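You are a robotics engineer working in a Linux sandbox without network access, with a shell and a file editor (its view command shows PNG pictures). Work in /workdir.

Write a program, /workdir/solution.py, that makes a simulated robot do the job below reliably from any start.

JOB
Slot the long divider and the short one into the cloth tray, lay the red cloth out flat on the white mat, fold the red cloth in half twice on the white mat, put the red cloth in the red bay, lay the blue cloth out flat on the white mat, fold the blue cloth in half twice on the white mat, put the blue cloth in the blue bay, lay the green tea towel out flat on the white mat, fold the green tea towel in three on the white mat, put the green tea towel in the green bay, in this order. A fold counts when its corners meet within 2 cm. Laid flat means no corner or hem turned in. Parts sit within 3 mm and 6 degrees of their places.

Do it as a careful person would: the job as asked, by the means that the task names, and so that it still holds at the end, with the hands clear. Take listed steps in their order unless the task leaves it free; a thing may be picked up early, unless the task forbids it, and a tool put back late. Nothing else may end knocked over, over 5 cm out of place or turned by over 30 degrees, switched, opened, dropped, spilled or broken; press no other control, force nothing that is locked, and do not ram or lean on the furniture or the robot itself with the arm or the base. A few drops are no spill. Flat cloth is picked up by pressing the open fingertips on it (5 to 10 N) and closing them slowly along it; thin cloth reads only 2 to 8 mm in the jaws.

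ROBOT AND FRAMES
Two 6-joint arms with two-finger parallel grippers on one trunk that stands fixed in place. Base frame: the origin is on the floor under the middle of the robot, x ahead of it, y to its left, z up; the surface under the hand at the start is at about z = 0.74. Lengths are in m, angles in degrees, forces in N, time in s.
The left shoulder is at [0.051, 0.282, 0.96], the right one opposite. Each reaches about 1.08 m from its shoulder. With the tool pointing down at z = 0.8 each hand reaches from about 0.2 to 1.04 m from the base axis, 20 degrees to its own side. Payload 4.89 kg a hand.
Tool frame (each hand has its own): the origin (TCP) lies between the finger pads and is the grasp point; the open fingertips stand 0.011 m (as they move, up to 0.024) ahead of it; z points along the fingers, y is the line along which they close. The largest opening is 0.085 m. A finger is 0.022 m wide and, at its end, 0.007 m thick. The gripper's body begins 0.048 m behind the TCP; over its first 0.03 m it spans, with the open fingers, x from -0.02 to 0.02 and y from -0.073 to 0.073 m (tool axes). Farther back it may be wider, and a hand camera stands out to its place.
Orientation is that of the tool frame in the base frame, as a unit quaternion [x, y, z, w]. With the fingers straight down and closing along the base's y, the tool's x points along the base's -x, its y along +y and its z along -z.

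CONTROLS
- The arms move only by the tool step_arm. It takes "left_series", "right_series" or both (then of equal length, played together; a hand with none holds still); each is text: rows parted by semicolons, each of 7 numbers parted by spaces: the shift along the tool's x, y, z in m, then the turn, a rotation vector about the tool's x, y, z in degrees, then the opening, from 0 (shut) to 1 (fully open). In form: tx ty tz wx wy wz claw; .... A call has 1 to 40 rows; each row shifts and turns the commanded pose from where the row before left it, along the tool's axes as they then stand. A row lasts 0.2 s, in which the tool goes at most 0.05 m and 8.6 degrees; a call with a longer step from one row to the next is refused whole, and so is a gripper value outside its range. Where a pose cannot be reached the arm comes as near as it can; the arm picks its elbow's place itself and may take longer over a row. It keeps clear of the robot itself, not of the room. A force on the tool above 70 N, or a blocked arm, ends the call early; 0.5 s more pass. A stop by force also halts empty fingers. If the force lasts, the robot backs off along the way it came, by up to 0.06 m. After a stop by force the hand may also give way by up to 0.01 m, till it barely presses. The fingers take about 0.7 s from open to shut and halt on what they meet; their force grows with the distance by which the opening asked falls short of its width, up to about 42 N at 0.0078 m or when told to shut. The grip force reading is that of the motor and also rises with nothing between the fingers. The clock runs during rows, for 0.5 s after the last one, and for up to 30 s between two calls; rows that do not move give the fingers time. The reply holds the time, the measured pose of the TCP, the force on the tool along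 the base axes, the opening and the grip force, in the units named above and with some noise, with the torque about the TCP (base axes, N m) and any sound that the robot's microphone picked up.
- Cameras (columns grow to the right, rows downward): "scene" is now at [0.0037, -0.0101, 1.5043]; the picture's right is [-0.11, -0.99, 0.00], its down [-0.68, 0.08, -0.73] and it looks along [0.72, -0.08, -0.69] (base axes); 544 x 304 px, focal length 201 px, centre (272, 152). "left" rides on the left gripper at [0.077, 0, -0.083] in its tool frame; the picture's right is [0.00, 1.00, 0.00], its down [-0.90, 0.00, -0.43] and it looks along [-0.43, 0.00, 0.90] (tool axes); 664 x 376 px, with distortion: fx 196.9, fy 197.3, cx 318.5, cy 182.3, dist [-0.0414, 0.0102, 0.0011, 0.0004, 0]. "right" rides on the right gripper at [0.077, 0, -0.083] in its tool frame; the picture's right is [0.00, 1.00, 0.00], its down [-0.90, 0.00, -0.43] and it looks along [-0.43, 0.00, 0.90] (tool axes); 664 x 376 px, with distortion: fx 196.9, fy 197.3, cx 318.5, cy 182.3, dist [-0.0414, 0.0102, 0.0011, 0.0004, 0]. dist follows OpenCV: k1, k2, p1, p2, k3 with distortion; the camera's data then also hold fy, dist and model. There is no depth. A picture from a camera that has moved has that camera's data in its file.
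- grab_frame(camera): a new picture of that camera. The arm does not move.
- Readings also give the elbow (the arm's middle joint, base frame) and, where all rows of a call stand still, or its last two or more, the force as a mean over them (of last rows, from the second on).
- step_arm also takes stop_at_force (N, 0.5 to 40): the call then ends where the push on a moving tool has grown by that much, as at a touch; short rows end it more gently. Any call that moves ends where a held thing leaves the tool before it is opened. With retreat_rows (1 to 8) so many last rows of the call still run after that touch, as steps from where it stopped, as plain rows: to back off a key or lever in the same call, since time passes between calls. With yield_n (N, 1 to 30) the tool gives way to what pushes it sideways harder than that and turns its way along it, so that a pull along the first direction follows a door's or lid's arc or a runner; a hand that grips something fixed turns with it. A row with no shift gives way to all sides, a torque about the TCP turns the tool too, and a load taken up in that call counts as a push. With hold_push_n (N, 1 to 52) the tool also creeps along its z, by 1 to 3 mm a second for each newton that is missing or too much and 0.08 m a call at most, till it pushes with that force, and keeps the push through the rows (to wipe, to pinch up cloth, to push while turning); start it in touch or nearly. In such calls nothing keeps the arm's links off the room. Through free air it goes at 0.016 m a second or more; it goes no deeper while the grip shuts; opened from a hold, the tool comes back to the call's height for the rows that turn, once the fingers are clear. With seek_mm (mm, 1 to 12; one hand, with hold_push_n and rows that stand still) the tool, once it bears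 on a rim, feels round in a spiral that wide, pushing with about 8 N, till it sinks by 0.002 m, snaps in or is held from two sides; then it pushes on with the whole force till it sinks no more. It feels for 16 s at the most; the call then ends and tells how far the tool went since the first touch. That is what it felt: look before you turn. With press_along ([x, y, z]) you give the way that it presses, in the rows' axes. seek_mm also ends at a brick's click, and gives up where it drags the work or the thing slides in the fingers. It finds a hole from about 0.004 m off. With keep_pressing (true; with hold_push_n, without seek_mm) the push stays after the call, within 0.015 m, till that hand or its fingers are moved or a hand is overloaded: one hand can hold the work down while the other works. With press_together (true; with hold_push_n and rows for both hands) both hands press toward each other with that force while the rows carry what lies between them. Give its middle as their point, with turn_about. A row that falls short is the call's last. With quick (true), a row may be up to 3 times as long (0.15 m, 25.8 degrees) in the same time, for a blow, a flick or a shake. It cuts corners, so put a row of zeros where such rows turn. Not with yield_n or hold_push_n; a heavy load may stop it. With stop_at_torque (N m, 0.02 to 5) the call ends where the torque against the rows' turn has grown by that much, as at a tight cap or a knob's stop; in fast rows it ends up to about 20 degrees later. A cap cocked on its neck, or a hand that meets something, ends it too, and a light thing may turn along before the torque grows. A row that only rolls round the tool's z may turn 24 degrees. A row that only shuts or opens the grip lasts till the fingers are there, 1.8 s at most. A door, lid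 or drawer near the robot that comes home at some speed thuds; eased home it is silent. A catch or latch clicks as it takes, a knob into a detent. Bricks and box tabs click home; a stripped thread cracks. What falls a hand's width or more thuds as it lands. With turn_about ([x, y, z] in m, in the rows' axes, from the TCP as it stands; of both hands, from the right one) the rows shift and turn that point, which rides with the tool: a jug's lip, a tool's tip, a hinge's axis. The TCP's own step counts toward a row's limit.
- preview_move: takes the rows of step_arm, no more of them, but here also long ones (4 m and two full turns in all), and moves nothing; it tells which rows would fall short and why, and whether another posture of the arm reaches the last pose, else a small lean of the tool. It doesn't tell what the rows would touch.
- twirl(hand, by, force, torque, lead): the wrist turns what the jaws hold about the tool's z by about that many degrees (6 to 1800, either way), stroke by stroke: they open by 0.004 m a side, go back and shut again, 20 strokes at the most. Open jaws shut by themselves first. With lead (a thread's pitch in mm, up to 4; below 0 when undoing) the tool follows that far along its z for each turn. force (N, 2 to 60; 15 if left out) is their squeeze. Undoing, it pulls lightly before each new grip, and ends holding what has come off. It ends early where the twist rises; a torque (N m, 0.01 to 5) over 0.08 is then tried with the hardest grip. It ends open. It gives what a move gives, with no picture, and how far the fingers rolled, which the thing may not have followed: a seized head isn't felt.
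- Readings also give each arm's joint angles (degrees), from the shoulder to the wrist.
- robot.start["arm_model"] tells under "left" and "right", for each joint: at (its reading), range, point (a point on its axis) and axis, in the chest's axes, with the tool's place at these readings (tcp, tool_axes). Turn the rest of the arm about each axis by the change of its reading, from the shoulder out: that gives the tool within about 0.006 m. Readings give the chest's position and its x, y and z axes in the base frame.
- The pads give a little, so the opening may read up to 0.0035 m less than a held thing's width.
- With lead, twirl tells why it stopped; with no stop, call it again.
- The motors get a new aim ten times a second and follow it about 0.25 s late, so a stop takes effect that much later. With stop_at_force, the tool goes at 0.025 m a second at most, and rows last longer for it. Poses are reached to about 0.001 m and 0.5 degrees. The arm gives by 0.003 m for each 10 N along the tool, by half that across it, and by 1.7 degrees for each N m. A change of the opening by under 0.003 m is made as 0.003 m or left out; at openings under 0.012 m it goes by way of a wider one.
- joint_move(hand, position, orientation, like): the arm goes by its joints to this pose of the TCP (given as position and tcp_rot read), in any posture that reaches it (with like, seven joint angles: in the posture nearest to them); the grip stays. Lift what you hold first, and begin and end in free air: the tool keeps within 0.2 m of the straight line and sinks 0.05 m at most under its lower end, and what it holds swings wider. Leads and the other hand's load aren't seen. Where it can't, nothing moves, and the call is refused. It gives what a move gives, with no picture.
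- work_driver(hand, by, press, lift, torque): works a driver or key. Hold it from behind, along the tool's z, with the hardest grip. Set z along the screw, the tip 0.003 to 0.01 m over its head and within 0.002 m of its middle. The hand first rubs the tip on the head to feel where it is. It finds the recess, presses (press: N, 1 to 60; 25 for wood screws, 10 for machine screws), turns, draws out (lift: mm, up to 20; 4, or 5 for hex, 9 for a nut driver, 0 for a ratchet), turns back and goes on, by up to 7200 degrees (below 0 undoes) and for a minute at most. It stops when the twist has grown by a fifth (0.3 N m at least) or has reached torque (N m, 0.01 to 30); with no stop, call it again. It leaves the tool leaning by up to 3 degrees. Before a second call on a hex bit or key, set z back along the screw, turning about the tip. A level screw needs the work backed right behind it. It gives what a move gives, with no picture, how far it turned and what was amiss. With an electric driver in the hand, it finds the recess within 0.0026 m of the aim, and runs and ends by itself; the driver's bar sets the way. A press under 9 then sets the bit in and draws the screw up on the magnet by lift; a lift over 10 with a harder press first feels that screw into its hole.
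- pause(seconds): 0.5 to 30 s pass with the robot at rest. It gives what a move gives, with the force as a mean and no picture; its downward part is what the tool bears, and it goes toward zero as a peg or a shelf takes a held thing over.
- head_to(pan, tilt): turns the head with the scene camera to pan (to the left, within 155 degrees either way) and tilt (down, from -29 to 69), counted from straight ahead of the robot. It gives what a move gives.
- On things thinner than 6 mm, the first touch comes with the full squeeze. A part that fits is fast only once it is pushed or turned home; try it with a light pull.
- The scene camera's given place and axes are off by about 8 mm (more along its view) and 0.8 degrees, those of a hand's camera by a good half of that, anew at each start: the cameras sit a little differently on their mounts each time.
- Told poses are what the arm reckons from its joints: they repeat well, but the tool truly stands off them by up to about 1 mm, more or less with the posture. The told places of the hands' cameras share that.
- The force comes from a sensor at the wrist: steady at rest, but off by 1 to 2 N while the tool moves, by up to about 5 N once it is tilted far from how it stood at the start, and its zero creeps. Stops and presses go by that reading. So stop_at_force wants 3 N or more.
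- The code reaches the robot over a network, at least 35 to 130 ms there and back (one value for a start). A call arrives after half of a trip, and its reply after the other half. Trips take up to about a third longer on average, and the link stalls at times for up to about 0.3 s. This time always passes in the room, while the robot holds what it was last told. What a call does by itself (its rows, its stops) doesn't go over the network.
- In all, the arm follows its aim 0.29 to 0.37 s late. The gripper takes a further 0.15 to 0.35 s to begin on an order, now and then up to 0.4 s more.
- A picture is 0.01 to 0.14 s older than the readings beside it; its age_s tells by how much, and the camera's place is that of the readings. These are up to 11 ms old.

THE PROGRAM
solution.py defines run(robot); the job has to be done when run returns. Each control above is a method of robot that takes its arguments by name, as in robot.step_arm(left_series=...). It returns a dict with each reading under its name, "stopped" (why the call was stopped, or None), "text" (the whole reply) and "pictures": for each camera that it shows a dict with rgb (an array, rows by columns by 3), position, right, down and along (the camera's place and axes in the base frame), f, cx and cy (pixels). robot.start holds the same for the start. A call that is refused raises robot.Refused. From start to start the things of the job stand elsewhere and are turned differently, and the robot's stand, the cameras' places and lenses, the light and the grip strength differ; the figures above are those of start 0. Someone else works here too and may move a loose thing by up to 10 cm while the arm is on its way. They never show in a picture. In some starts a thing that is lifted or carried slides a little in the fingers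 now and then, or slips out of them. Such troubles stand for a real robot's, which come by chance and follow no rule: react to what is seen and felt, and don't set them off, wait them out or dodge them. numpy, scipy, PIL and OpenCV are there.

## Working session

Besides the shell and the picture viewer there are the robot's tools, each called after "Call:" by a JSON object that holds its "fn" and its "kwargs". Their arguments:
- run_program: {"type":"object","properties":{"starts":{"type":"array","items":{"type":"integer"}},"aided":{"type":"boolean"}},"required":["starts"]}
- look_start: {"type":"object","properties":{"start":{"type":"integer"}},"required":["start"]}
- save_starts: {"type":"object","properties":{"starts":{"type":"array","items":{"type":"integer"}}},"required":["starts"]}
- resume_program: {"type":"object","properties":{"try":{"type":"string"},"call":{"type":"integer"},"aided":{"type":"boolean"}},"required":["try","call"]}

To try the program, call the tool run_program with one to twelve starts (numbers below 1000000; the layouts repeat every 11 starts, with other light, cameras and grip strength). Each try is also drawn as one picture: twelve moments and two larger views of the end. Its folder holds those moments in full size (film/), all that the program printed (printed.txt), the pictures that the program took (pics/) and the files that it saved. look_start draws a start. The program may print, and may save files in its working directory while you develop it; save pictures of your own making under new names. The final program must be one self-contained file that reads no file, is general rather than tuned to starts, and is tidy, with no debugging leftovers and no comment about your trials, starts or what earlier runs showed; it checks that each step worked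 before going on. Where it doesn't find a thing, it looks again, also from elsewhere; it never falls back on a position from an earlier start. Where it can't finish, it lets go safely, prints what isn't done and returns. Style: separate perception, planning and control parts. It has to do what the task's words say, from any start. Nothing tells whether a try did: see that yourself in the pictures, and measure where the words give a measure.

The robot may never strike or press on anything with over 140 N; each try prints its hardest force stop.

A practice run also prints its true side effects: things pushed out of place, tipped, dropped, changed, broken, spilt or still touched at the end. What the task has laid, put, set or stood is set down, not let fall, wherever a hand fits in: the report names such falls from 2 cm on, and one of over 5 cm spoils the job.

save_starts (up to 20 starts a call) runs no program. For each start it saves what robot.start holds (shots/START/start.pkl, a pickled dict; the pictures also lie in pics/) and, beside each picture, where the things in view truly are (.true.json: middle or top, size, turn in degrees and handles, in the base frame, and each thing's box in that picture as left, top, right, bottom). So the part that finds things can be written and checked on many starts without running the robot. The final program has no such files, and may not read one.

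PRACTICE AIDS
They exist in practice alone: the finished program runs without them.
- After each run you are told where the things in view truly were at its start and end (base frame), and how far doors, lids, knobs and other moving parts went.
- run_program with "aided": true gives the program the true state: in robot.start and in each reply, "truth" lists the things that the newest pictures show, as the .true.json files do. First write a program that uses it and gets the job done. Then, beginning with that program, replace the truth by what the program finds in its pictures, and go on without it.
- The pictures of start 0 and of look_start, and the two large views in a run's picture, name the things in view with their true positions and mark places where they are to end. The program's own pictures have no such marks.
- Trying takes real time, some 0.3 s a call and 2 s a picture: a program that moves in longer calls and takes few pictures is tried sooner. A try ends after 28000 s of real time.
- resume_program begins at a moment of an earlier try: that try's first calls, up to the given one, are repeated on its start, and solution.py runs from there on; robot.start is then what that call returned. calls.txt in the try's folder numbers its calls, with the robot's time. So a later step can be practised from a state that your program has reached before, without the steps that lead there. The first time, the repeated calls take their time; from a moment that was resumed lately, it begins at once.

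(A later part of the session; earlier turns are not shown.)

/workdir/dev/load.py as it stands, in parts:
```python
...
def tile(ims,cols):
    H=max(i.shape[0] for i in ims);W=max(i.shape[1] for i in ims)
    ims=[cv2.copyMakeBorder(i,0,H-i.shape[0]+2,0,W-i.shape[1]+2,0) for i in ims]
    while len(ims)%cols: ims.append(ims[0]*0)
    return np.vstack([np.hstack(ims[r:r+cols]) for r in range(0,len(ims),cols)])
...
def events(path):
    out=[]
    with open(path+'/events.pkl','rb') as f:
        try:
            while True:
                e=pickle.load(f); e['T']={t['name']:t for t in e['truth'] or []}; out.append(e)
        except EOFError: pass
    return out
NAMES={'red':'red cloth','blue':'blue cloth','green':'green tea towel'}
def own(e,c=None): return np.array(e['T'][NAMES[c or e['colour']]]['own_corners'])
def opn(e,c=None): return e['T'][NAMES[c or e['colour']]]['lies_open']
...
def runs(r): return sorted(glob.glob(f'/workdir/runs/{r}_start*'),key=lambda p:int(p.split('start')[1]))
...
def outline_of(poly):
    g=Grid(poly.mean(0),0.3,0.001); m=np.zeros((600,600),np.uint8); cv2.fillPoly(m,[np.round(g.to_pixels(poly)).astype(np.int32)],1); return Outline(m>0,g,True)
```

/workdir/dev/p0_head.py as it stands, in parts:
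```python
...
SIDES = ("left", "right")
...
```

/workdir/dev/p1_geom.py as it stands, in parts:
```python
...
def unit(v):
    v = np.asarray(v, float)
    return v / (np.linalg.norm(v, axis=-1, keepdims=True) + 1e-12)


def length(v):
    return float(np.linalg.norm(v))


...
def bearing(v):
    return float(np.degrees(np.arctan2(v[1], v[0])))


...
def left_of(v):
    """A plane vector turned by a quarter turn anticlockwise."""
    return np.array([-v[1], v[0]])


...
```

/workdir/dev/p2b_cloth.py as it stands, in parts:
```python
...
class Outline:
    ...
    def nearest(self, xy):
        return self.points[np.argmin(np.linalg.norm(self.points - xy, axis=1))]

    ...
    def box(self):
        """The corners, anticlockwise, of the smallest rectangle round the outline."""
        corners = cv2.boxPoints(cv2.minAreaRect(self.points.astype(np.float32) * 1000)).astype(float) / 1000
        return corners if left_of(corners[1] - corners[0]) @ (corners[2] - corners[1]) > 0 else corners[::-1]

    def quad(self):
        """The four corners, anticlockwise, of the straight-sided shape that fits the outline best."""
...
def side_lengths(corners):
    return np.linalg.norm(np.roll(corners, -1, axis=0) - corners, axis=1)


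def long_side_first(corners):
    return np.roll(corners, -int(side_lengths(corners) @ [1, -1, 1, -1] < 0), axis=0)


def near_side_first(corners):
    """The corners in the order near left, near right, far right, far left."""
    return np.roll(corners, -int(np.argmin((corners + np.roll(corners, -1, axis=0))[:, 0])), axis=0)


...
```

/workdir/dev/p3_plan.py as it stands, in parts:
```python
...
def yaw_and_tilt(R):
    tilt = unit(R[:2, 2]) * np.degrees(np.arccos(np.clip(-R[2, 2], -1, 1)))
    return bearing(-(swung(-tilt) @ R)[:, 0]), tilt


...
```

```bash
cd /workdir; cat dev/fe.py; python3 dev/fe.py 038; cat dev/tw.py; cat dev/mkset.py; ls sets
```

```text
# fe.py RUN : fold errors of the square cloths, (across, along) in mm
import sys
exec(open('/workdir/dev/load.py').read())
def box(e):
    q=cv2.boxPoints(cv2.minAreaRect((e['points']*1000).astype(np.float32))).astype(float)/1000
    return near_side_first(q if left_of(q[1]-q[0])@(q[2]-q[1])>0 else q[::-1])
def frame(q): u=unit(q[3]-q[0]+q[2]-q[1]); return np.array([u,left_of(u)])
I=lambda v:' '.join(f'{x:3.0f}' for x in np.asarray(v).ravel()*1000)
for run in sys.argv[1:]:
  for r in runs(run):
    E=[e for e in events(r) if e.get('colour') in('red','blue') and e['ev'] in('view','flat','bay','plan')]
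    for i,e in enumerate(E):
        if e['ev']!='flat': continue
        V=[]
        for f in E[i+1:]:
            if f['ev']=='plan' and f['what']!='fold' or f.get('colour')!=e['colour']: break
            if f['ev'] in('view','bay'): V.append(f)
        v0=[f for f in E[:i] if f['ev']=='view'][-1]; q=box(v0); c=own(v0); idx=[int(np.argmin(np.linalg.norm(c[:,:2]-p,axis=1))) for p in q]; F=frame(q)
        nl,nr,fr,fl=idx; ins=abs((c[idx,:2]-q)@F.T)
        s=f"{r.split('start')[1]} {e['colour'][0]} {e['n']:4d} in"+'|'.join(I(a)+f' z{1000*(c[k,2]-.742):2.0f}' for a,k in zip(ins,idx))
        V2=[f for f in V if f['ev']=='view' and 0.4<f['area']<0.6]; V4=[f for f in V if f['ev']=='view' and f['area']<0.35]; B=[f for f in V if f['ev']=='bay']
        if V2:
            c=own(V2[0]); F=frame(box(V2[0])); s+=' F1 top-bot L'+I((c[nl,:2]-c[fl,:2])@F.T)+' R'+I((c[nr,:2]-c[fr,:2])@F.T)
        if V4:
            c=own(V4[0]); F=frame(box(V4[0])); s+=' F2 '+'|'.join(I((c[k,:2]-c[fr,:2])@F.T)+f' z{1000*(c[k,2]-.742):2.0f}' for k in (nr,nl,fl))
        print(s)
110 r  239 in  3   2 z 1|  4   2 z 1|  2   4 z 2|  5   1 z11 F1 top-bot L  2  -2 R  4  -4 F2   4   2 z 1|  8   8 z14| -1   7 z25
110 b  398 in  1   4 z 1|  2   4 z 8| 16   3 z13|  1   1 z 1 F1 top-bot L -2  -6 R  1  -2 F2   5  -1 z13|  3  -2 z14|  5  -2 z16
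112 r  190 in  8   0 z 9| 17   6 z 6| 10   3 z18| 10   1 z 2 F1 top-bot L  6   4 R 10  12 F2 -10   9 z 9|  6   9 z 2| -2   4 z13
112 b  328 in  2   6 z14|  6   8 z 1|  5   4 z 9|  7   8 z 1 F1 top-bot L  2   8 R -0   9 F2  -6   1 z 4|  6  -3 z 1|  1  -2 z 7
113 r  216 in  2   0 z 4|  0   4 z 8| 12  10 z 1|  1   9 z11 F1 top-bot L  1  -3 R -7  -8 F2  15 -12 z 9| 23 -10 z 8| 13  -8 z24
113 b  348 in  0   2 z 1|  0   7 z 4|  6   4 z 9| 11   3 z 1 F1 top-bot L  0   7 R -2   7 F2  -6  -1 z 7|  7   3 z11| -1   3 z12
114 r  203 in  0   3 z 1|  0   1 z 1|  2  12 z 2|  8   1 z 2 F1 top-bot L -1  -0 R -1   1 F2  -0  -1 z 2|  8   1 z11|  4   2 z15
114 b  314 in  0   2 z 1|  6   1 z 2| 17   9 z 1|  6  14 z 1 F1 top-bot L 21  23 R -7  10
114 b  429 in 17   2 z 1|  2   1 z 1| 11   4 z 2|  2   1 z 1 F1 top-bot L  8  -1 R  2  -3 F2   3   2 z 3| 18  10 z10| 13   5 z10
115 r  169 in  0   7 z 1|  1   0 z 4|  1   5 z 1|  6   1 z 1 F1 top-bot L  4 -11 R  3  -5 F2   7   4 z 6|-13  23 z35|-65  27 z24
115 b  323 in  2   2 z 1| 10  10 z 3|  2   2 z 1|  0  11 z 2 F1 top-bot L  4   2 R -0   6 F2  -3   2 z 5|  2   2 z 7| -4   0 z19
117 r  192 in  1   1 z 4| 14   2 z10|  0   1 z 1|  8   0 z 3 F1 top-bot L -2   3 R  7   8 F2  -2   2 z 8| 11   2 z11|  6   3 z13
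117 b  300 in  4   2 z 1|  0   0 z 1|  9   2 z 9|  3   3 z 3 F1 top-bot L  6   3 R -1   1 F2   0  -1 z 3|  2   6 z18| -3   1 z20
118 r  409 in  2   1 z 5|  4   5 z 1|  4   2 z 1| 12  12 z10 F1 top-bot L  1  12 R  5   6 F2  -3   2 z 4|  0   5 z15|-11   2 z18
118 b  513 in  2   4 z 1|  4   2 z 3|  9   2 z 3|  4   3 z 9 F1 top-bot L  1   1 R  3   0 F2   0   3 z 6| 12   4 z19|  8   3 z22
119 r  255 in  1   4 z 2|  4   3 z 1| 13   3 z 1|  1   2 z 1 F1 top-bot L -3  -5 R -3  -7 F2  10  -3 z 9|  2 -11 z19| -1  -9 z20
119 b  484 in  4   2 z12|  8  16 z 1|  3   5 z 1|  8  15 z11 F1 top-bot L -1   7 R  2  17 F2 -17   3 z 3|  0   0 z 8|-18   1 z20
119 b  805 in  8   6 z 1| 14   8 z12|  1   2 z 1| 11  11 z 1 F1 top-bot L  5  10 R  9  15 F2 -13   8 z13|  1   4 z21| -9  -4 z24
120 r  181 in 12   0 z 2|  8   0 z 2|  1   1 z 2|  2   1 z 1 F1 top-bot L  6  -5 R -3  -1 F2   7   3 z 6| 10  19 z 8| 13  14 z 5
120 b  320 in  1   4 z 9|  2   9 z 1|  2   6 z12|  9   7 z 2 F1 top-bot L -1   9 R -5  20 F2 -14  -5 z 1|  1  -5 z11|-11  -4 z16
123 r  211 in  3   3 z 1|  3   2 z 3|  9   3 z 7|  5   4 z16 F1 top-bot L -1   0 R -1   0
123 r  344 in  4   0 z 5|  4   1 z11|  1   0 z 6|  3   2 z 5 F1 top-bot L  0  -4 R  6  -2
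123 r  479 in  9   1 z 3| 16   2 z 1|  9   3 z15|  2   2 z10 F1 top-bot L  3   4 R-21  10 F2  -7 -18 z14|  9  -4 z20| -1  -3 z21
123 b  583 in  9   2 z 6|  1   1 z 2|  6  10 z13|  3   6 z15 F1 top-bot L 31   7 R -0   4
123 b  699 in 17   6 z 1|  8   0 z 8| 10  15 z13|  1   2 z 1 F1 top-bot L 10  -2 R -1  -9 F2   3  -2 z 9|  2  16 z13|  6   2 z 8
130 r  262 in  2   0 z13|  1   2 z 1|  3   1 z 1|  5   1 z 1 F1 top-bot L -2   2 R -2   6 F2  -3  -1 z 4|  0  -6 z 4| -4  -2 z11
130 r  398 in  5   2 z 7|  2   6 z 1|  2   2 z 1| 29  13 z 1 F1 top-bot L  3  10 R -4  10 F2  -8  -2 z 2|  5   5 z 3| -4   1 z 6
130 r  562 in  3   2 z 1|  1   2 z 4|  8   1 z 6| 10   2 z16 F1 top-bot L-19 -17 R  5 -20
130 r  678 in  9   6 z 1|  2   1 z 5|  7   1 z 7|  5   6 z11 F1 top-bot L-22 -21 R  4 -17
# tw.py RUN : the towel from flat to bay
import sys
exec(open('/workdir/dev/load.py').read())
rows=[]
for r in runs(sys.argv[1]):
    E=[e for e in events(r) if e.get('colour')=='green' and e['ev'] in('view','flat','bay','plan')]
    for i,e in enumerate(E):
        if e['ev']!='flat': continue
        ns=[e['n']]; txt=[]
        for f in [e]+E[i+1:]:
            if f['ev']=='plan' and f['what'] not in('fold',): break
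            if f is e or f['ev'] in('view','bay'):
                c=own(f,'green'); s=side_lengths(c); txt.append(f"{f['ev'][0]}{f['n']} {np.round(s*1000).astype(int)} z{np.round((c[:,2]-.742)*1000).astype(int)}"); ns.append(f['n'])
            if len(ns)>4 or f['ev']=='bay': break
        print(r.split('start')[1],' | '.join(txt).replace('  ',' '))
        ims=[cv2.imread(f'{r}/d{n:04d}.png') for n in ns[1:]]; ims=[cv2.resize(i[10:430,10:430],(250,250),interpolation=cv2.INTER_AREA) for i in ims]; rows+=ims+[ims[0]*0]*(4-len(ims))
cv2.imwrite('/workdir/v/a.png',tile(rows,8))
# mkset.py RUN...  -> /workdir/sets/RUN.pkl with outlines and truth of all two-hand views
exec(open('/workdir/dev/load.py').read())
from multiprocessing import Pool
def one(r):
    out=[]; my=None
    for f in sorted(glob.glob(r+'/g*_left.png')):
        n=int(f[-13:-9])+1; fs=[f,f"{r}/g{n:04d}_right.png"]
        if not os.path.exists(fs[1]): continue
        P=[shot(f) for f in fs]; T=P[1].truth; pos=[np.array(P[1].state[s+'_position']) for s in SIDES]
        if 'white mat' in T: my=T['white mat']['top'][1]
        if n<4 or min(pos[0][2],pos[1][2])<0.98 or my is None or min(P[1].state[s+'_opening'] for s in SIDES)<0.08: continue
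        cs=[c for c in NAMES if NAMES[c] in T]
        if not cs: continue
        c=min(cs,key=lambda c:length((np.array(T[NAMES[c]]['centre'])-(pos[0]+pos[1])/2)[:2])); t=T[NAMES[c]]
        o=find_outline(P,c,np.array(t['centre'][:2]),0.745,lambda p:p[...,1]<my-0.215)
        if o is None: continue
        out.append(dict(run=r,n=n,colour=c,mask=np.packbits(o.mask),centre=np.array(t['centre'][:2]),whole=o.whole,own=np.array(t['own_corners']),op=t['lies_open'],top=t['top_z'],files=fs,my=my,cal=P[0].pose is not P[0].told))
    return out
if __name__=='__main__':
  os.makedirs('sets',exist_ok=True)
  for run in sys.argv[1:]:
    with Pool(2) as p: D=sum(p.map(one,runs(run)),[])
    pickle.dump(D,open(f'sets/{run}.pkl','wb')); print(run,len(D),sum(d['cal'] for d in D),[sum(d['colour']==c for d in D) for c in NAMES])
011.pkl
012.pkl
013.pkl
```

```bash
cd /workdir; python3 - <<'E'
import json,glob
f=sorted(glob.glob('shots/0/pics/*.true.json'))[0]
d=json.load(open(f))
d=d if isinstance(d,list) else d.get('things',d)
for t in d:
    if 'cloth' in t['name'] or 'towel' in t['name'] or 'bay' in t['name']: print(t)
E
ls runs/038_start110 | grep -v '^[gd][0-9]' ; tail -5 runs/038_start110/printed.txt
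```

```text
{'name': 'red cloth', 'centre': [0.74, 0.204, 0.755], 'corners': [[0.759, 0.272, 0.76], [0.693, 0.279, 0.742], [0.7, 0.096, 0.743], [0.773, 0.114, 0.76]], 'top_z': 0.785, 'own_corners': [[0.727, 0.285, 0.741], [0.707, 0.188, 0.753], [0.7, 0.096, 0.743], [0.718, 0.15, 0.743]], 'lies_open': 0.27, 'box': [244, 141, 336, 192]}
{'name': 'red bay', 'top': [0.692, -0.37, 0.744], 'size': [0.156, 0.159], 'yaw': -90.0}
{'name': 'blue cloth', 'centre': [0.834, 0.211, 0.757], 'corners': [[0.882, 0.284, 0.743], [0.793, 0.235, 0.741], [0.799, 0.135, 0.75], [0.906, 0.221, 0.748]], 'top_z': 0.79, 'own_corners': [[0.847, 0.188, 0.741], [0.799, 0.135, 0.75], [0.886, 0.243, 0.766], [0.883, 0.247, 0.741]], 'lies_open': 0.18, 'box': [267, 188, 332, 231]}
{'name': 'blue bay', 'top': [0.692, -0.53, 0.744], 'size': [0.156, 0.159], 'yaw': -90.0}
{'name': 'green tea towel', 'centre': [0.708, 0.374, 0.757], 'corners': [[0.766, 0.448, 0.751], [0.619, 0.407, 0.748], [0.687, 0.29, 0.745], [0.802, 0.39, 0.744]], 'top_z': 0.798, 'own_corners': [[0.766, 0.448, 0.751], [0.744, 0.371, 0.741], [0.687, 0.29, 0.745], [0.659, 0.414, 0.741]], 'lies_open': 0.21, 'box': [338, 108, 411, 193]}
{'name': 'green bay', 'top': [0.851, -0.45, 0.744], 'size': [0.316, 0.151], 'yaw': -90.0}
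{'name': 'cloth tray', 'centre': [0.77, -0.45, 0.757], 'size': [0.322, 0.32, 0.035], 'yaw': -90.0, 'tilt': 0, 'foot_top_z': [0.74, 0.775], 'box': [-29, 104, 116, 244]}
calls.txt
events.pkl
film
film.png
log.txt
pics
printed.txt
solution.py
```

```bash
cd /workdir; for r in runs/038_start*; do echo "== $r"; grep -E "RES (L4|bay) (red|blue)" $r/log.txt | awk '{k=$2 $3; if (k!=p) print; p=k}' | cut -c1-150; done
```

```text
== runs/038_start110
  RES L4 red 267 max2 11 max3 25  [8 2 z1] [12 0 z1] [13 7 z25] [4 9 z14] box [128, 124]
  RES bay red 290 max2 12 max3 26  [5 2 z3] [9 -0 z3] [15 6 z27] [3 6 z16] box [129, 128]
  RES L4 blue 424 max2 5 max3 16  [5 3 z13] [10 4 z1] [5 2 z16] [7 1 z14] box [129, 123]
  RES bay blue 446 max2 6 max3 13  [5 2 z15] [5 5 z3] [8 3 z16] [10 1 z15] box [130, 127]
== runs/038_start111
== runs/038_start112
  RES L4 red 216 max2 16 max3 17  [1 9 z2] [9 4 z13] [7 0 z1] [17 9 z9] box [126, 124]
  RES bay red 238 max2 14 max3 16  [1 10 z3] [13 3 z11] [8 2 z3] [14 6 z7] box [130, 127]
  RES L4 blue 354 max2 13 max3 13  [10 7 z1] [9 5 z7] [4 4 z1] [16 8 z4] box [128, 127]
  RES bay blue 376 max2 9 max3 10  [8 9 z3] [11 5 z11] [5 6 z3] [13 10 z6] box [132, 127]
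== runs/038_start113
  RES L4 red 241 max2 25 max3 25  [12 7 z24] [26 14 z4] [11 2 z9] [3 4 z8] box [126, 125]
  RES bay red 263 max2 22 max3 24  [10 4 z24] [23 13 z6] [12 2 z13] [3 3 z13] box [131, 127]
  RES L4 blue 374 max2 14 max3 14  [3 6 z11] [16 2 z7] [10 3 z1] [11 6 z12] box [129, 126]
  RES bay blue 396 max2 10 max3 11  [2 4 z11] [11 1 z9] [7 2 z3] [11 5 z13] box [130, 128]
== runs/038_start114
  RES L4 red 229 max2 8 max3 15  [12 2 z1] [8 4 z15] [4 3 z11] [12 1 z2] box [125, 123]
  RES bay red 251 max2 8 max3 13  [12 4 z3] [11 6 z16] [4 5 z13] [12 3 z4] box [130, 127]
  RES L4 blue 454 max2 20 max3 22  [22 2 z2] [19 4 z3] [4 12 z10] [8 7 z10] box [134, 124]
  RES bay blue 476 max2 11 max3 11  [23 1 z16] [27 3 z18] [10 66 z7] [20 69 z10] box [193, 182]
== runs/038_start115
  RES L4 red 210 max2 76 max3 78  [45 30 z24] [29 26 z35] [9 6 z6] [17 3 z1] box [127, 124]
  RES bay red 249 max2 17 max3 18  [11 6 z12] [4 10 z9] [16 10 z7] [21 8 z3] box [133, 131]
  RES L4 blue 349 max2 6 max3 18  [8 5 z5] [5 3 z1] [9 3 z19] [3 5 z7] box [131, 127]
  RES bay blue 371 max2 8 max3 16  [9 4 z6] [6 2 z3] [14 3 z17] [6 5 z7] box [129, 129]
== runs/038_start117
  RES L4 red 217 max2 12 max3 13  [1 2 z11] [14 2 z8] [12 -0 z5] [6 3 z13] box [127, 127]
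  RES bay red 239 max2 8 max3 10  [1 3 z13] [9 6 z10] [8 3 z6] [7 3 z13] box [131, 127]
  RES L4 blue 325 max2 7 max3 19  [7 12 z18] [11 7 z20] [8 6 z1] [8 5 z3] box [130, 128]
  RES bay blue 347 max2 9 max3 19  [8 9 z20] [14 5 z21] [6 3 z4] [5 2 z6] box [132, 129]
== runs/038_start118
  RES L4 red 434 max2 12 max3 19  [8 2 z2] [11 4 z4] [7 7 z15] [19 4 z18] box [130, 128]
  RES bay red 456 max2 16 max3 23  [-0 2 z4] [1 5 z6] [-0 8 z15] [16 6 z20] box [128, 124]
  RES L4 blue 538 max2 13 max3 19  [19 3 z5] [19 6 z6] [7 7 z19] [11 6 z22] box [131, 128]
  RES bay blue 560 max2 14 max3 17  [17 -1 z6] [16 2 z7] [3 3 z16] [8 2 z19] box [133, 131]
== runs/038_start119
  RES L4 red 282 max2 12 max3 16  [-1 11 z9] [9 15 z12] [9 6 z20] [7 4 z19] box [129, 126]
  RES bay red 304 max2 15 max3 19  [0 10 z3] [9 3 z9] [14 6 z15] [10 4 z14] box [128, 127]
  RES L4 blue 509 max2 18 max3 22  [6 5 z7] [23 8 z3] [6 5 z8] [24 6 z20] box [130, 126]
  RES bay blue 531 max2 11 max3 11  [30 -1 z6] [40 4 z5] [30 3 z7] [18 36 z52] box [201, 131]
  RES L4 blue 831 max2 15 max3 21  [7 6 z5] [16 2 z24] [6 10 z21] [20 13 z13] box [129, 128]
  RES bay blue 853 max2 18 max3 19  [2 5 z8] [20 7 z13] [7 12 z21] [14 3 z11] box [130, 126]
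== runs/038_start120
  RES L4 red 206 max2 22 max3 22  [2 12 z5] [6 17 z8] [8 1 z6] [16 -2 z9] box [127, 127]
  RES bay red 228 max2 20 max3 20  [1 12 z9] [0 19 z9] [4 2 z9] [8 1 z10] box [133, 125]
  RES L4 blue 345 max2 15 max3 19  [6 7 z1] [16 4 z16] [5 2 z11] [20 2 z1] box [127, 126]
  RES bay blue 367 max2 16 max3 19  [2 9 z3] [17 5 z14] [3 4 z13] [10 0 z5] box [130, 129]
== runs/038_start123
  RES L4 red 504 max2 21 max3 22  [18 -6 z14] [2 8 z20] [12 9 z21] [11 12 z4] box [130, 125]
  RES bay red 526 max2 20 max3 21  [17 4 z18] [4 19 z24] [22 18 z21] [8 19 z7] box [138, 131]
  RES L4 blue 724 max2 18 max3 20  [7 4 z8] [13 2 z1] [10 0 z9] [11 18 z13] box [127, 125]
  RES bay blue 746 max2 17 max3 19  [9 5 z8] [12 2 z3] [10 3 z8] [12 19 z12] box [131, 127]
== runs/038_start130
  RES L4 red 295 max2 6 max3 10  [-1 8 z2] [3 6 z11] [-1 2 z4] [2 7 z4] box [126, 121]
```

```bash
cd /workdir; python3 dev/tw.py 038 | cut -c1-260
```

```text
110 f550 [231 334 238 337] z[ 3 1 15 1] | v560 [223 105 243 107] z[18 8 6 1] | v563 [223 105 243 107] z[18 8 6 1]
110 f763 [232 335 206 339] z[ 8 7 14 7] | v775 [234 118 214 116] z[14 14 11 8] | v784 [235 116 217 115] z[14 6 2 8] | b799 [229 120 210 111] z[14 13 15 10]
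112 f449 [231 331 226 332] z[ 1 17 6 18] | v458 [227 102 230 91] z[ 1 9 13 25] | v461 [227 102 230 91] z[ 1 9 13 25]
112 f590 [222 322 230 338] z[ 1 17 1 4] | v599 [218 100 239 101] z[ 1 10 1 9] | v608 [213 99 238 101] z[-16  9  1  1] | b623 [224 83 239 105] z[ 3 8 7 17]
113 f543 [221 337 234 332] z[9 1 1 1] | v552 [226 93 233 93] z[ 1 1 8 14] | v555 [226 93 233 93] z[ 1 1 8 14]
113 f763 [220 333 233 345] z[3 1 3 1] | v772 [227 86 238 110] z[ 3 1 16 9] | v780 [228 89 238 110] z[ 3 -8 13 9] | b795 [237 94 234 68] z[ 6 3 15 3]
115 f420 [232 330 231 338] z[ 1 16 8 14] | v432 [237 91 231 94] z[ 4 9 6 26] | v435 [237 91 231 94] z[ 4 9 6 26]
115 f541 [227 339 233 339] z[ 3 16 2 11] | v550 [227 128 231 99] z[ 2 12 1 29] | v558 [226 128 234 100] z[-5 12 1 15] | b573 [213 130 229 99] z[ 3 15 4 27]
117 f501 [229 335 232 341] z[ 2 1 15 6] | v510 [228 102 235 99] z[17 12 10 9] | v518 [229 102 227 102] z[ 8 12 10 -22] | b533 [233 94 218 81] z[16 11 8 3]
118 f722 [228 337 216 304] z[ 4 1 11 1] | v731 [235 117 220 75] z[ 1 1 14 9] | v739 [232 117 224 75] z[ 1 -4 7 9] | b754 [220 119 233 76] z[12 3 14 9]
119 f1060 [214 340 230 327] z[15 15 2 15] | v1069 [212 338 228 327] z[16 15 2 15]
120 f465 [237 334 240 338] z[11 1 4 1] | v474 [240 101 241 104] z[ 6 1 8 14] | v482 [234 103 241 104] z[ 6 -13  1 14] | b497 [234 105 244 102] z[ 7 3 13 19]
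123 f827 [233 328 238 335] z[ 2 22 1 17] | v836 [235 110 233 118] z[ 1 14 9 18] | v844 [230 115 238 117] z[-13 13 10 14] | b859 [237 103 235 120] z[ 3 10 10 23]
```

```bash
cd /workdir; cat > /tmp/t20.py <<'E'
exec(open('/workdir/dev/load.py').read())
rows=[]
for r in runs('038'):
    for e in events(r):
        if e['ev']!='view' or e['area']<0.88 or NAMES[e['colour']] not in e['T']: continue
        o=outline_of(e['points']); q=o.quad(); c=own(e)
        for k,p in enumerate(q):
            j=int(np.argmin(np.linalg.norm(c[:,:2]-p,axis=1)))
            rows.append((r,e['n'],e['colour'],p,length(p-o.nearest(p)),length(c[j,:2]-p),c[j,2]-0.742,opn(e),e['area']))
pickle.dump(rows,open('/tmp/rows.pkl','wb'))
A=np.array([x[4:] for x in rows])*[1000,1000,1000,1,1]
print(len(A))
for lo,hi in zip([0,2,3,4,5,6,7,8,10,12,15,20],[2,3,4,5,6,7,8,10,12,15,20,40]):
    m=(A[:,0]>=lo)&(A[:,0]<hi)
    if m.any(): print(lo,hi,m.sum(),'true inset pct 10/50/75/90/100',np.percentile(A[m,1],[10,50,75,90,100]).round(0),'z',np.percentile(A[m,2],[10,50,90]).round(0))
E
time python3 /tmp/t20.py
```

```text
808
0 2 91 true inset pct 10/50/75/90/100 [ 2.  4.  6. 12. 43.] z [ 1.  5. 14.]
2 3 94 true inset pct 10/50/75/90/100 [ 1.  4.  7. 11. 23.] z [ 1.  3. 15.]
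3 4 86 true inset pct 10/50/75/90/100 [ 1.  3.  6.  8. 19.] z [ 1.  3. 13.]
4 5 91 true inset pct 10/50/75/90/100 [ 1.  3.  6. 11. 40.] z [ 1.  2. 11.]
5 6 79 true inset pct 10/50/75/90/100 [ 2.  5.  8. 11. 17.] z [ 1.  3. 11.]
6 7 60 true inset pct 10/50/75/90/100 [ 2.  5.  8. 12. 18.] z [ 1.  3. 14.]
7 8 72 true inset pct 10/50/75/90/100 [ 2.  7.  9. 14. 22.] z [ 1.  4. 15.]
8 10 102 true inset pct 10/50/75/90/100 [ 4.  8. 11. 17. 32.] z [ 1.  4. 16.]
10 12 61 true inset pct 10/50/75/90/100 [ 6. 11. 15. 17. 27.] z [ 1.  6. 17.]
12 15 39 true inset pct 10/50/75/90/100 [10. 15. 23. 25. 33.] z [ 1.  4. 22.]
15 20 22 true inset pct 10/50/75/90/100 [10. 22. 27. 31. 46.] z [ 1. 13. 22.]
20 40 10 true inset pct 10/50/75/90/100 [30. 48. 53. 60. 68.] z [1. 2. 7.]
real	0m1.172s
user	0m1.304s
sys	0m0.084s
```

```bash
cd /workdir; cat dev/zoom.py; python3 dev/zoom.py 038 0.09 0.0004 4 113:241 120:206 114:454 123:504 110:267 112:216 119:509 118:434; ls v | head -30
```

```text
# zoom.py RUN HALF CELL COLS start:n ... : plan views of both hands' pictures, with true corners
import sys
exec(open('/workdir/dev/load.py').read())
run,half,cell,cols=sys.argv[1],float(sys.argv[2]),float(sys.argv[3]),int(sys.argv[4]); ims=[]
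for a in sys.argv[5:]:
    s,n=map(int,a.split(':')); r=f'/workdir/runs/{run}_start{s}'; e=[e for e in events(r) if e['n']==n and e['ev'] in('view','bay')][0]; c=own(e)
    g=Grid(e['points'].mean(0) if 'points' in e else c[:,:2].mean(0),half,cell)
    for k in (n-1,n):
        for f in glob.glob(f'{r}/g{k:04d}_*.png'):
            p=shot(f); im=p.sample(p.rgb,g.points(0.746)); im=(255*(np.clip(im,0,255)/255)**0.75).astype(np.uint8)[...,::-1].copy()
            for q in c:
                d=q-p.pose.p; w=p.pose.p+d*(0.746-p.pose.p[2])/d[2]; cv2.circle(im,tuple(int(v) for v in g.to_pixels(w[:2])),2,(0,255,255),-1)
            cv2.putText(im,a+f[-9:-4],(3,14),0,0.5,(0,0,0),1); ims.append(im)
cv2.imwrite('/workdir/v/a.png',tile(ims,cols))
a.png
all_left.png
all_right.png
all_scene.png
b.png
```

View /workdir/v/a.png

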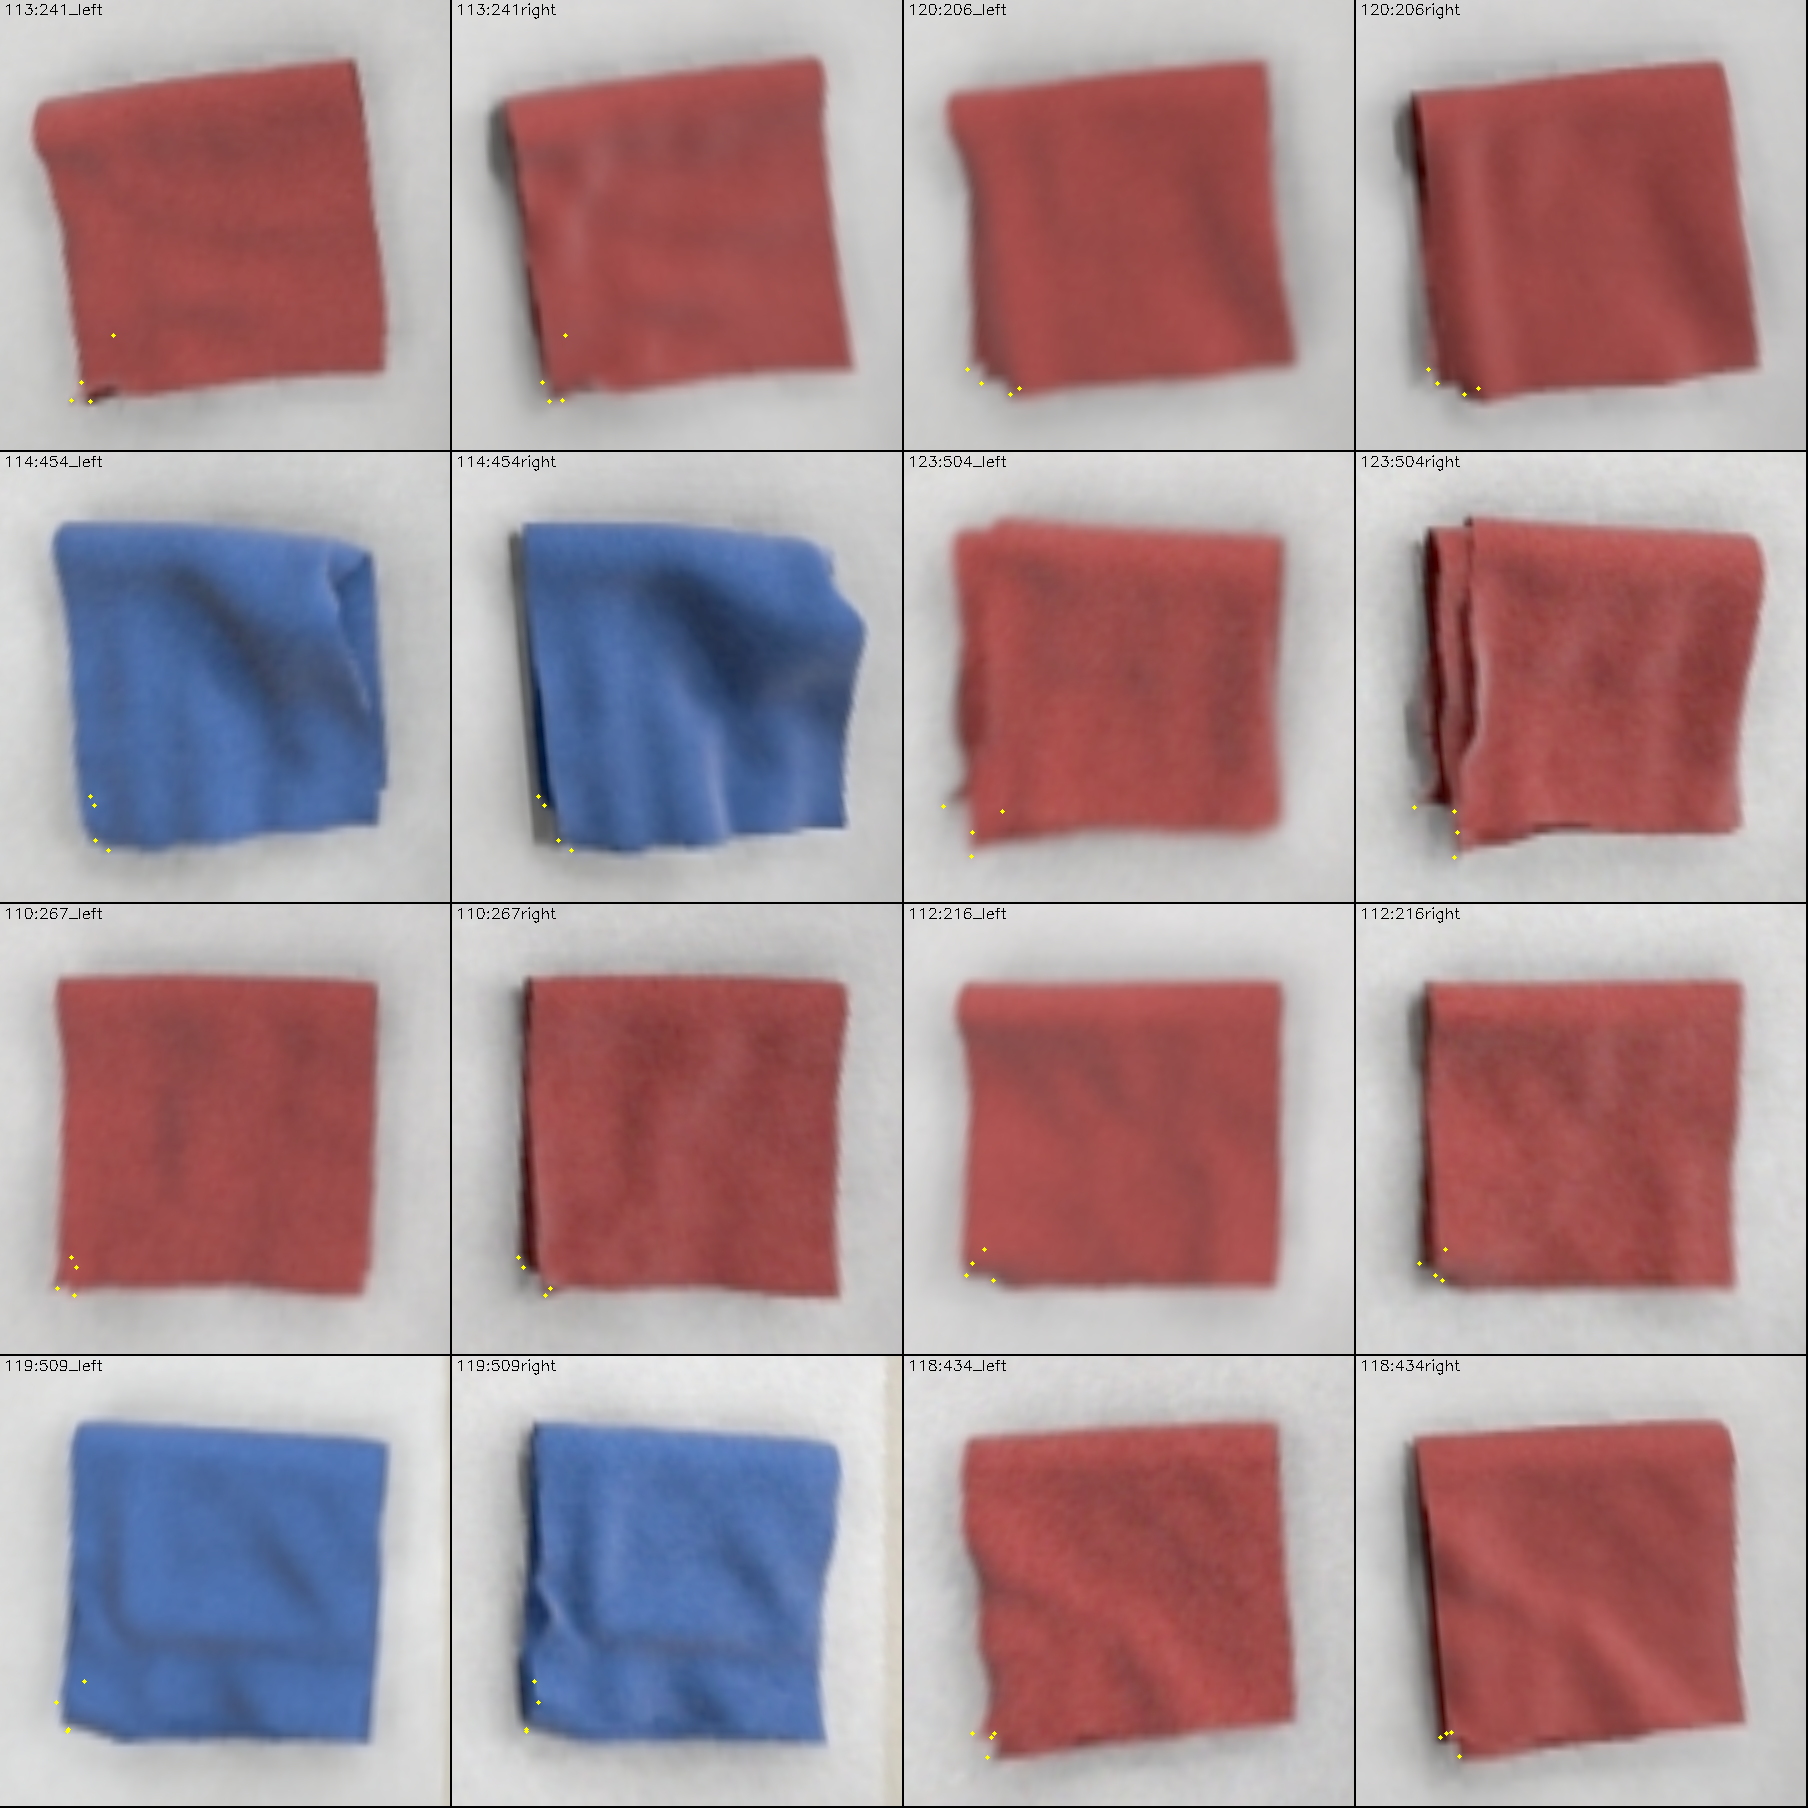

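```bash
cd /workdir; cat > /tmp/t21.py <<'E'
exec(open('/workdir/dev/load.py').read())
I=lambda v:' '.join(f'{x:4.0f}' for x in np.asarray(v).ravel()*1000)
for run in sys.argv[1:]:
  for r in runs(run):
    E=[e for e in events(r) if e.get('colour') in('red','blue') and e['ev'] in('view','flat','bay','plan','pinch') or e['ev']=='pinch']
    for i,e in enumerate(E):
        if e['ev']!='flat': continue
        v0=[f for f in E[:i] if f['ev']=='view'][-1]; o=outline_of(v0['points']); q=near_side_first(o.quad()); c=own(v0)
        idx=[int(np.argmin(np.linalg.norm(c[:,:2]-p,axis=1))) for p in q]; nl,nr,fr,fl=idx
        V=[]
        for f in E[i+1:]:
            if f['ev']=='plan' and f['what']!='fold': break
            V.append(f)
        V2=[f for f in V if f['ev']=='view' and 0.4<f['area']<0.6]; P=[f for f in V if f['ev']=='pinch']
        if not V2: continue
        u=unit(q[3]-q[0]+q[2]-q[1]); w=unit(q[0]-q[1]+q[3]-q[2])
        q2=near_side_first(outline_of(V2[0]['points']).quad()); w2=unit(q2[0]-q2[1]+q2[3]-q2[2]); u2=-left_of(w2); F=np.array([u2,w2]); c2=own(V2[0])
        pp=P[0]['poses']; mid=(q[0]+q[3])/2,(q[1]+q[2])/2
        print(r.split('start')[1],e['colour'][0],e['n'],f'yaw {bearing(u):5.1f} shear {np.degrees(u@w):5.1f}','sides',I(side_lengths(q)),'| L',I((c2[nl,:2]-c2[fl,:2])@F.T),'R',I((c2[nr,:2]-c2[fr,:2])@F.T),'| sides2',I(side_lengths(q2)),f'sh2 {np.degrees(unit(q2[3]-q2[0]+q2[2]-q2[1])@w2):5.1f}','box',I(side_lengths(long_side_first(outline_of(V2[0]["points"]).box()))[:2]),'op',I(list(P[0]['open'].values())), 'yawp',[round(yaw_and_tilt(pp[s][1])[0]) for s in SIDES])
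E
python3 /tmp/t21.py 038
```

```text
110 r 239 yaw  -2.0 shear  -0.3 sides  245  234  238  241 | L    2   -2 R    4   -4 | sides2  245  121  244  120 sh2   0.6 box  246  123 op    2    2 yawp [-92, 88]
110 b 398 yaw   0.8 shear   0.8 sides  237  229  244  243 | L   -2   -6 R    1   -2 | sides2  247  120  242  123 sh2   0.8 box  247  124 op    2    2 yawp [-90, 90]
112 r 190 yaw  -1.7 shear  -3.3 sides  232  241  242  239 | L    6    4 R   10   12 | sides2  246  118  241  122 sh2   1.5 box  249  124 op    2    2 yawp [-88, 91]
112 b 328 yaw  -5.6 shear  -1.0 sides  238  240  248  244 | L    2    8 R   -0    9 | sides2  243  121  249  123 sh2  -0.9 box  250  125 op    2    2 yawp [-95, 85]
113 r 216 yaw   2.3 shear  -0.1 sides  245  239  238  237 | L    1   -3 R   -7   -8 | sides2  246  120  245  121 sh2   0.4 box  246  122 op    2    2 yawp [-87, 92]
113 b 348 yaw  -0.5 shear  -1.6 sides  242  242  242  236 | L    0    7 R   -2    7 | sides2  247  121  245  123 sh2  -0.7 box  248  124 op    2    2 yawp [-89, 91]
114 r 203 yaw   0.8 shear   0.3 sides  243  236  237  236 | L   -1   -0 R   -1    1 | sides2  242  121  242  121 sh2   0.5 box  244  123 op    2    2 yawp [-89, 91]
114 b 314 yaw  -2.4 shear  -1.2 sides  247  236  243  227 | L   22   22 R   -7   10 | sides2  257  111  247  134 sh2  -0.2 box  256  132 op    2    2 yawp [-91, 89]
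114 b 429 yaw   3.8 shear   3.6 sides  238  233  240  243 | L    8   -1 R    2   -3 | sides2  245  111  241  122 sh2  -0.3 box  246  125 op    2    2 yawp [-90, 90]
115 r 169 yaw   0.8 shear   2.0 sides  239  233  246  240 | L    3  -11 R    3   -5 | sides2  244  119  246  119 sh2   0.3 box  248  121 op    2    2 yawp [-91, 89]
115 b 323 yaw  -3.9 shear  -4.2 sides  241  236  237  242 | L    4    2 R   -0    6 | sides2  245  120  244  123 sh2   1.5 box  247  125 op    2    2 yawp [-90, 91]
117 r 192 yaw   1.9 shear  -2.2 sides  238  240  236  240 | L   -2    3 R    7    8 | sides2  243  120  240  122 sh2  -1.4 box  246  124 op    2    2 yawp [-86, 94]
117 b 300 yaw   2.6 shear   0.7 sides  243  238  243  237 | L    6    3 R   -1    1 | sides2  245  120  246  120 sh2  -0.3 box  248  123 op    2    2 yawp [-88, 92]
118 r 409 yaw   0.7 shear  -1.7 sides  237  239  236  239 | L    1   12 R    5    6 | sides2  247  118  239  121 sh2   0.4 box  247  123 op    2    2 yawp [-88, 92]
118 b 513 yaw   0.3 shear   0.8 sides  244  234  242  242 | L    1    1 R    3    0 | sides2  246  120  248  123 sh2   0.3 box  250  125 op    2    3 yawp [-90, 89]
119 r 255 yaw   3.7 shear   2.8 sides  240  228  240  245 | L   -3   -5 R   -3   -7 | sides2  239  115  243  122 sh2  -0.2 box  245  122 op    2    3 yawp [-89, -89]
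119 b 484 yaw  -1.4 shear  -2.5 sides  235  235  241  235 | L   -1    7 R    2   17 | sides2  242  112  240  125 sh2   1.2 box  244  127 op    2    2 yawp [-89, -88]
119 b 805 yaw   1.6 shear  -1.2 sides  229  246  244  224 | L    5   10 R    9   15 | sides2  242  123  243  121 sh2  -1.1 box  246  124 op    2    2 yawp [-87, -88]
120 r 181 yaw   3.4 shear   1.1 sides  238  238  239  230 | L    6   -5 R   -3   -1 | sides2  245  120  239  113 sh2  -1.8 box  246  121 op    7    2 yawp [-88, 92]
120 b 320 yaw  -6.9 shear  -0.6 sides  242  241  238  239 | L   -1    9 R   -5   20 | sides2  247  125  246  121 sh2   0.6 box  249  125 op    2    2 yawp [-96, 84]
123 r 211 yaw   3.1 shear   0.6 sides  242  235  239  239 | L   -1    0 R   -1    0 | sides2  241  121  243  121 sh2   0.6 box  244  123 op    2    2 yawp [-87, -87]
123 r 344 yaw   0.4 shear   0.6 sides  241  239  237  238 | L    0   -4 R    6   -2 | sides2  241  117  243  124 sh2  -0.6 box  244  124 op    2    2 yawp [-90, 90]
123 r 479 yaw  -1.2 shear  -1.9 sides  236  231  240  242 | L    3    4 R  -21   10 | sides2  243  126  243  109 sh2  -1.0 box  247  124 op    2    2 yawp [-89, 91]
123 b 583 yaw  -1.1 shear   2.5 sides  235  238  241  240 | L   31    8 R   -0    4 | sides2  243  117  237  133 sh2   0.3 box  247  135 op    4    2 yawp [-93, 86]
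123 b 699 yaw   1.5 shear   0.6 sides  244  236  241  242 | L   10   -2 R   -1   -9 | sides2  241  121  247  123 sh2   0.0 box  246  125 op    2    2 yawp [-89, 91]
130 r 262 yaw   0.3 shear  -0.6 sides  237  239  241  234 | L   -2    2 R   -2    6 | sides2  240  120  240  119 sh2   1.2 box  244  123 op    2    2 yawp [-89, -89]
130 r 398 yaw   2.0 shear  -0.7 sides  237  241  237  229 | L    3   10 R   -4   10 | sides2  245  121  239  119 sh2  -0.7 box  247  123 op    2    2 yawp [-87, -87]
130 r 562 yaw  -1.1 shear   1.2 sides  240  237  237  232 | L  -19  -17 R    5  -20 | sides2  251  115  241  115 sh2   2.4 box  260  121 op    2    2 yawp [-92, -92]
130 r 678 yaw   4.6 shear   1.3 sides  237  241  243  234 | L  -22  -21 R    4  -17 | sides2  250  118  251  121 sh2   1.4 box  255  126 op    2    2 yawp [-87, -87]
```

```bash
cd /workdir; cat > /tmp/t22.py <<'E'
exec(open('/workdir/dev/load.py').read())
I=lambda v:' '.join(f'{x:4.0f}' for x in np.asarray(v).ravel()*1000)
ims=[]
for run in sys.argv[1:]:
  for r in runs(run):
    E=[e for e in events(r) if e.get('colour') in('red','blue') and e['ev']=='view']
    for a,b in zip(E,E[1:]):
        if not(0.4<a['area']<0.6 and 0.2<b['area']<0.33 and a['points'][:,0].min()<0.575 and abs(b['points'][:,0].min()-0.67)<0.04): continue
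        o=outline_of(a['points']); q=near_side_first(o.quad()); c=own(a); c2=own(b)
        near=np.argsort(c[:,0])[:2]; far=np.argsort(c[:,0])[2:]; u=unit(q[3]-q[0]+q[2]-q[1]); F=np.array([u,left_of(u)])
        near=near[np.argsort(c[near,2])]; far=far[np.argsort(c[far,2])]
        print(r.split('start')[1],a['colour'][0],a['n'],f'yaw {bearing(u):5.1f} jut',I(0.572-q[:2,0]),'sides',I(side_lengths(q)),'near',I((c[near,:2]-q[1])@F.T),'z',I(c[near,2]-.742),'far',I((c[far,:2]-q[2])@F.T),'| moved far',I((c2[far,:2]-c[far,:2]).mean(0)@F.T),'landed',I((c2[near,:2]-q[2])@F.T))
        ims.append(cv2.resize(cv2.imread(f"{r}/d{a['n']:04d}.png")[70:370,120:320],(200,300)))
cv2.imwrite('/workdir/v/a.png',tile(ims,8))
E
python3 /tmp/t22.py 038
```

```text
110 r 259 yaw  -0.7 jut   17   25 sides  123  243  118  236 near   12    6   -0    6 z  -24  -10 far   -3   -1   -0    3 | moved far    6   -2 landed    1    5   10    6
110 b 416 yaw  -0.9 jut   25   18 sides  122  239  115  246 near   -4    5    1    3 z  -18  -12 far   -7    1   -5    3 | moved far   25    1 landed   22    3   20    2
112 r 208 yaw  -0.5 jut   19   25 sides  119  248  115  241 near    5    1   -2    8 z   -2    4 far    2   -3   -9    7 | moved far    1   -3 landed   -0   -2    8    3
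112 b 346 yaw  -1.1 jut   22   21 sides  119  240  122  249 near    3    6   -3    8 z    2   10 far    0    2   -9    3 | moved far    5    1 landed    5    1   11   -0
113 r 233 yaw   0.1 jut   19   21 sides  122  244  120  239 near   10    2    0    2 z  -19   -6 far  -17    9   -9    3 | moved far   20    1 landed   13    6   23    5
113 b 366 yaw   2.0 jut   21   24 sides  123  247  122  242 near    0    2    6    3 z   -2   -2 far   -0    2   -6    1 | moved far    5    0 landed   12    5    4    5
114 r 221 yaw   0.1 jut   20   22 sides  122  238  122  237 near    5    4    2    2 z  -14  -11 far    0    1   -2    0 | moved far    3    1 landed    6    4   10    3
114 b 446 yaw   1.4 jut   21   21 sides  120  245  111  238 near   -2    4   -3   14 z  -10   -5 far   -6    1   -4    4 | moved far    1   -3 landed    8    5   12   10
115 r 202 yaw -12.5 jut   23   15 sides  126  205  118  241 near    5   10    2   10 z  -49  -40 far   -1   -1    4    3 | moved far    5   -0 landed  -62   25  -10   22
115 b 341 yaw  -0.4 jut   23   21 sides  122  238  121  239 near    5    2    1    4 z  -21  -18 far    1    2   -5    2 | moved far   11    2 landed    7    3   13    5
117 r 209 yaw   1.7 jut   19   22 sides  119  242  119  238 near    1   -0   -2   -2 z   -7   -6 far    1   -1   -5    6 | moved far   29   -0 landed   33    5   38    5
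117 b 317 yaw   0.3 jut   21   25 sides  121  247  119  248 near    5    0    3    9 z   -5   -4 far    0    3   -1    2 | moved far    5   -3 landed    2    1    7    6
118 r 426 yaw   2.0 jut   21   21 sides  124  248  116  242 near   13    6    0    3 z   -6    4 far    0   -2   -5    3 | moved far   11   -1 landed   -1   -0   11    3
118 b 530 yaw  -0.5 jut   20   21 sides  119  250  122  248 near    4   -1    2    3 z  -14  -11 far   -8    4   -7    1 | moved far    4   -1 landed    4    3    8    4
119 r 274 yaw  -1.6 jut   19   24 sides  121  236  118  241 near    4    3    2   -0 z  -20    0 far    3    6   -4   11 | moved far   31   -2 landed   24   -0   26   -2
119 b 501 yaw  -0.4 jut   22   21 sides  124  234  115  239 near   15    9   -2    6 z  -12    1 far  -18    4    0   -0 | moved far   13    1 landed   -5    3   13    1
119 b 823 yaw  -0.5 jut   27   24 sides  119  239  123  245 near   -2   10    5    3 z  -10   -3 far    2    6  -13   15 | moved far    9   -1 landed   11   10    1    2
120 r 198 yaw   4.3 jut   22   22 sides  118  244  118  239 near    3   12   -2    7 z   -1    9 far   -2    7    0    5 | moved far    5   -9 landed   10   14   13    9
120 b 337 yaw  -0.8 jut   22   22 sides  122  245  119  246 near    9    2   -2    1 z   -9   -2 far    2    4  -18    1 | moved far    8   -5 landed   -4   -3    7   -5
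123 r 496 yaw   0.2 jut   24   29 sides  114  244  124  241 near    9    5   -0   10 z  -17   -6 far    3   18   -5   -1 | moved far   -2   -5 landed    0    9   10    8
123 b 716 yaw  -1.6 jut   18   27 sides  125  245  118  240 near    4    5    7   16 z  -13   -6 far  -13    2   -4    1 | moved far    7   -4 landed    3    0   -0   14
130 r 287 yaw   2.2 jut   23   29 sides  116  242  123  231 near    2   12    0    9 z    9   21 far   -0    2    5    4 | moved far    3   -1 landed    3    1    6   -3
130 r 415 yaw   1.2 jut   21   29 sides  120  244  121  235 near   -1    7    7    3 z   -2    1 far    3    3   -7   -1 | moved far    3   -1 landed   11    6    1    2
```

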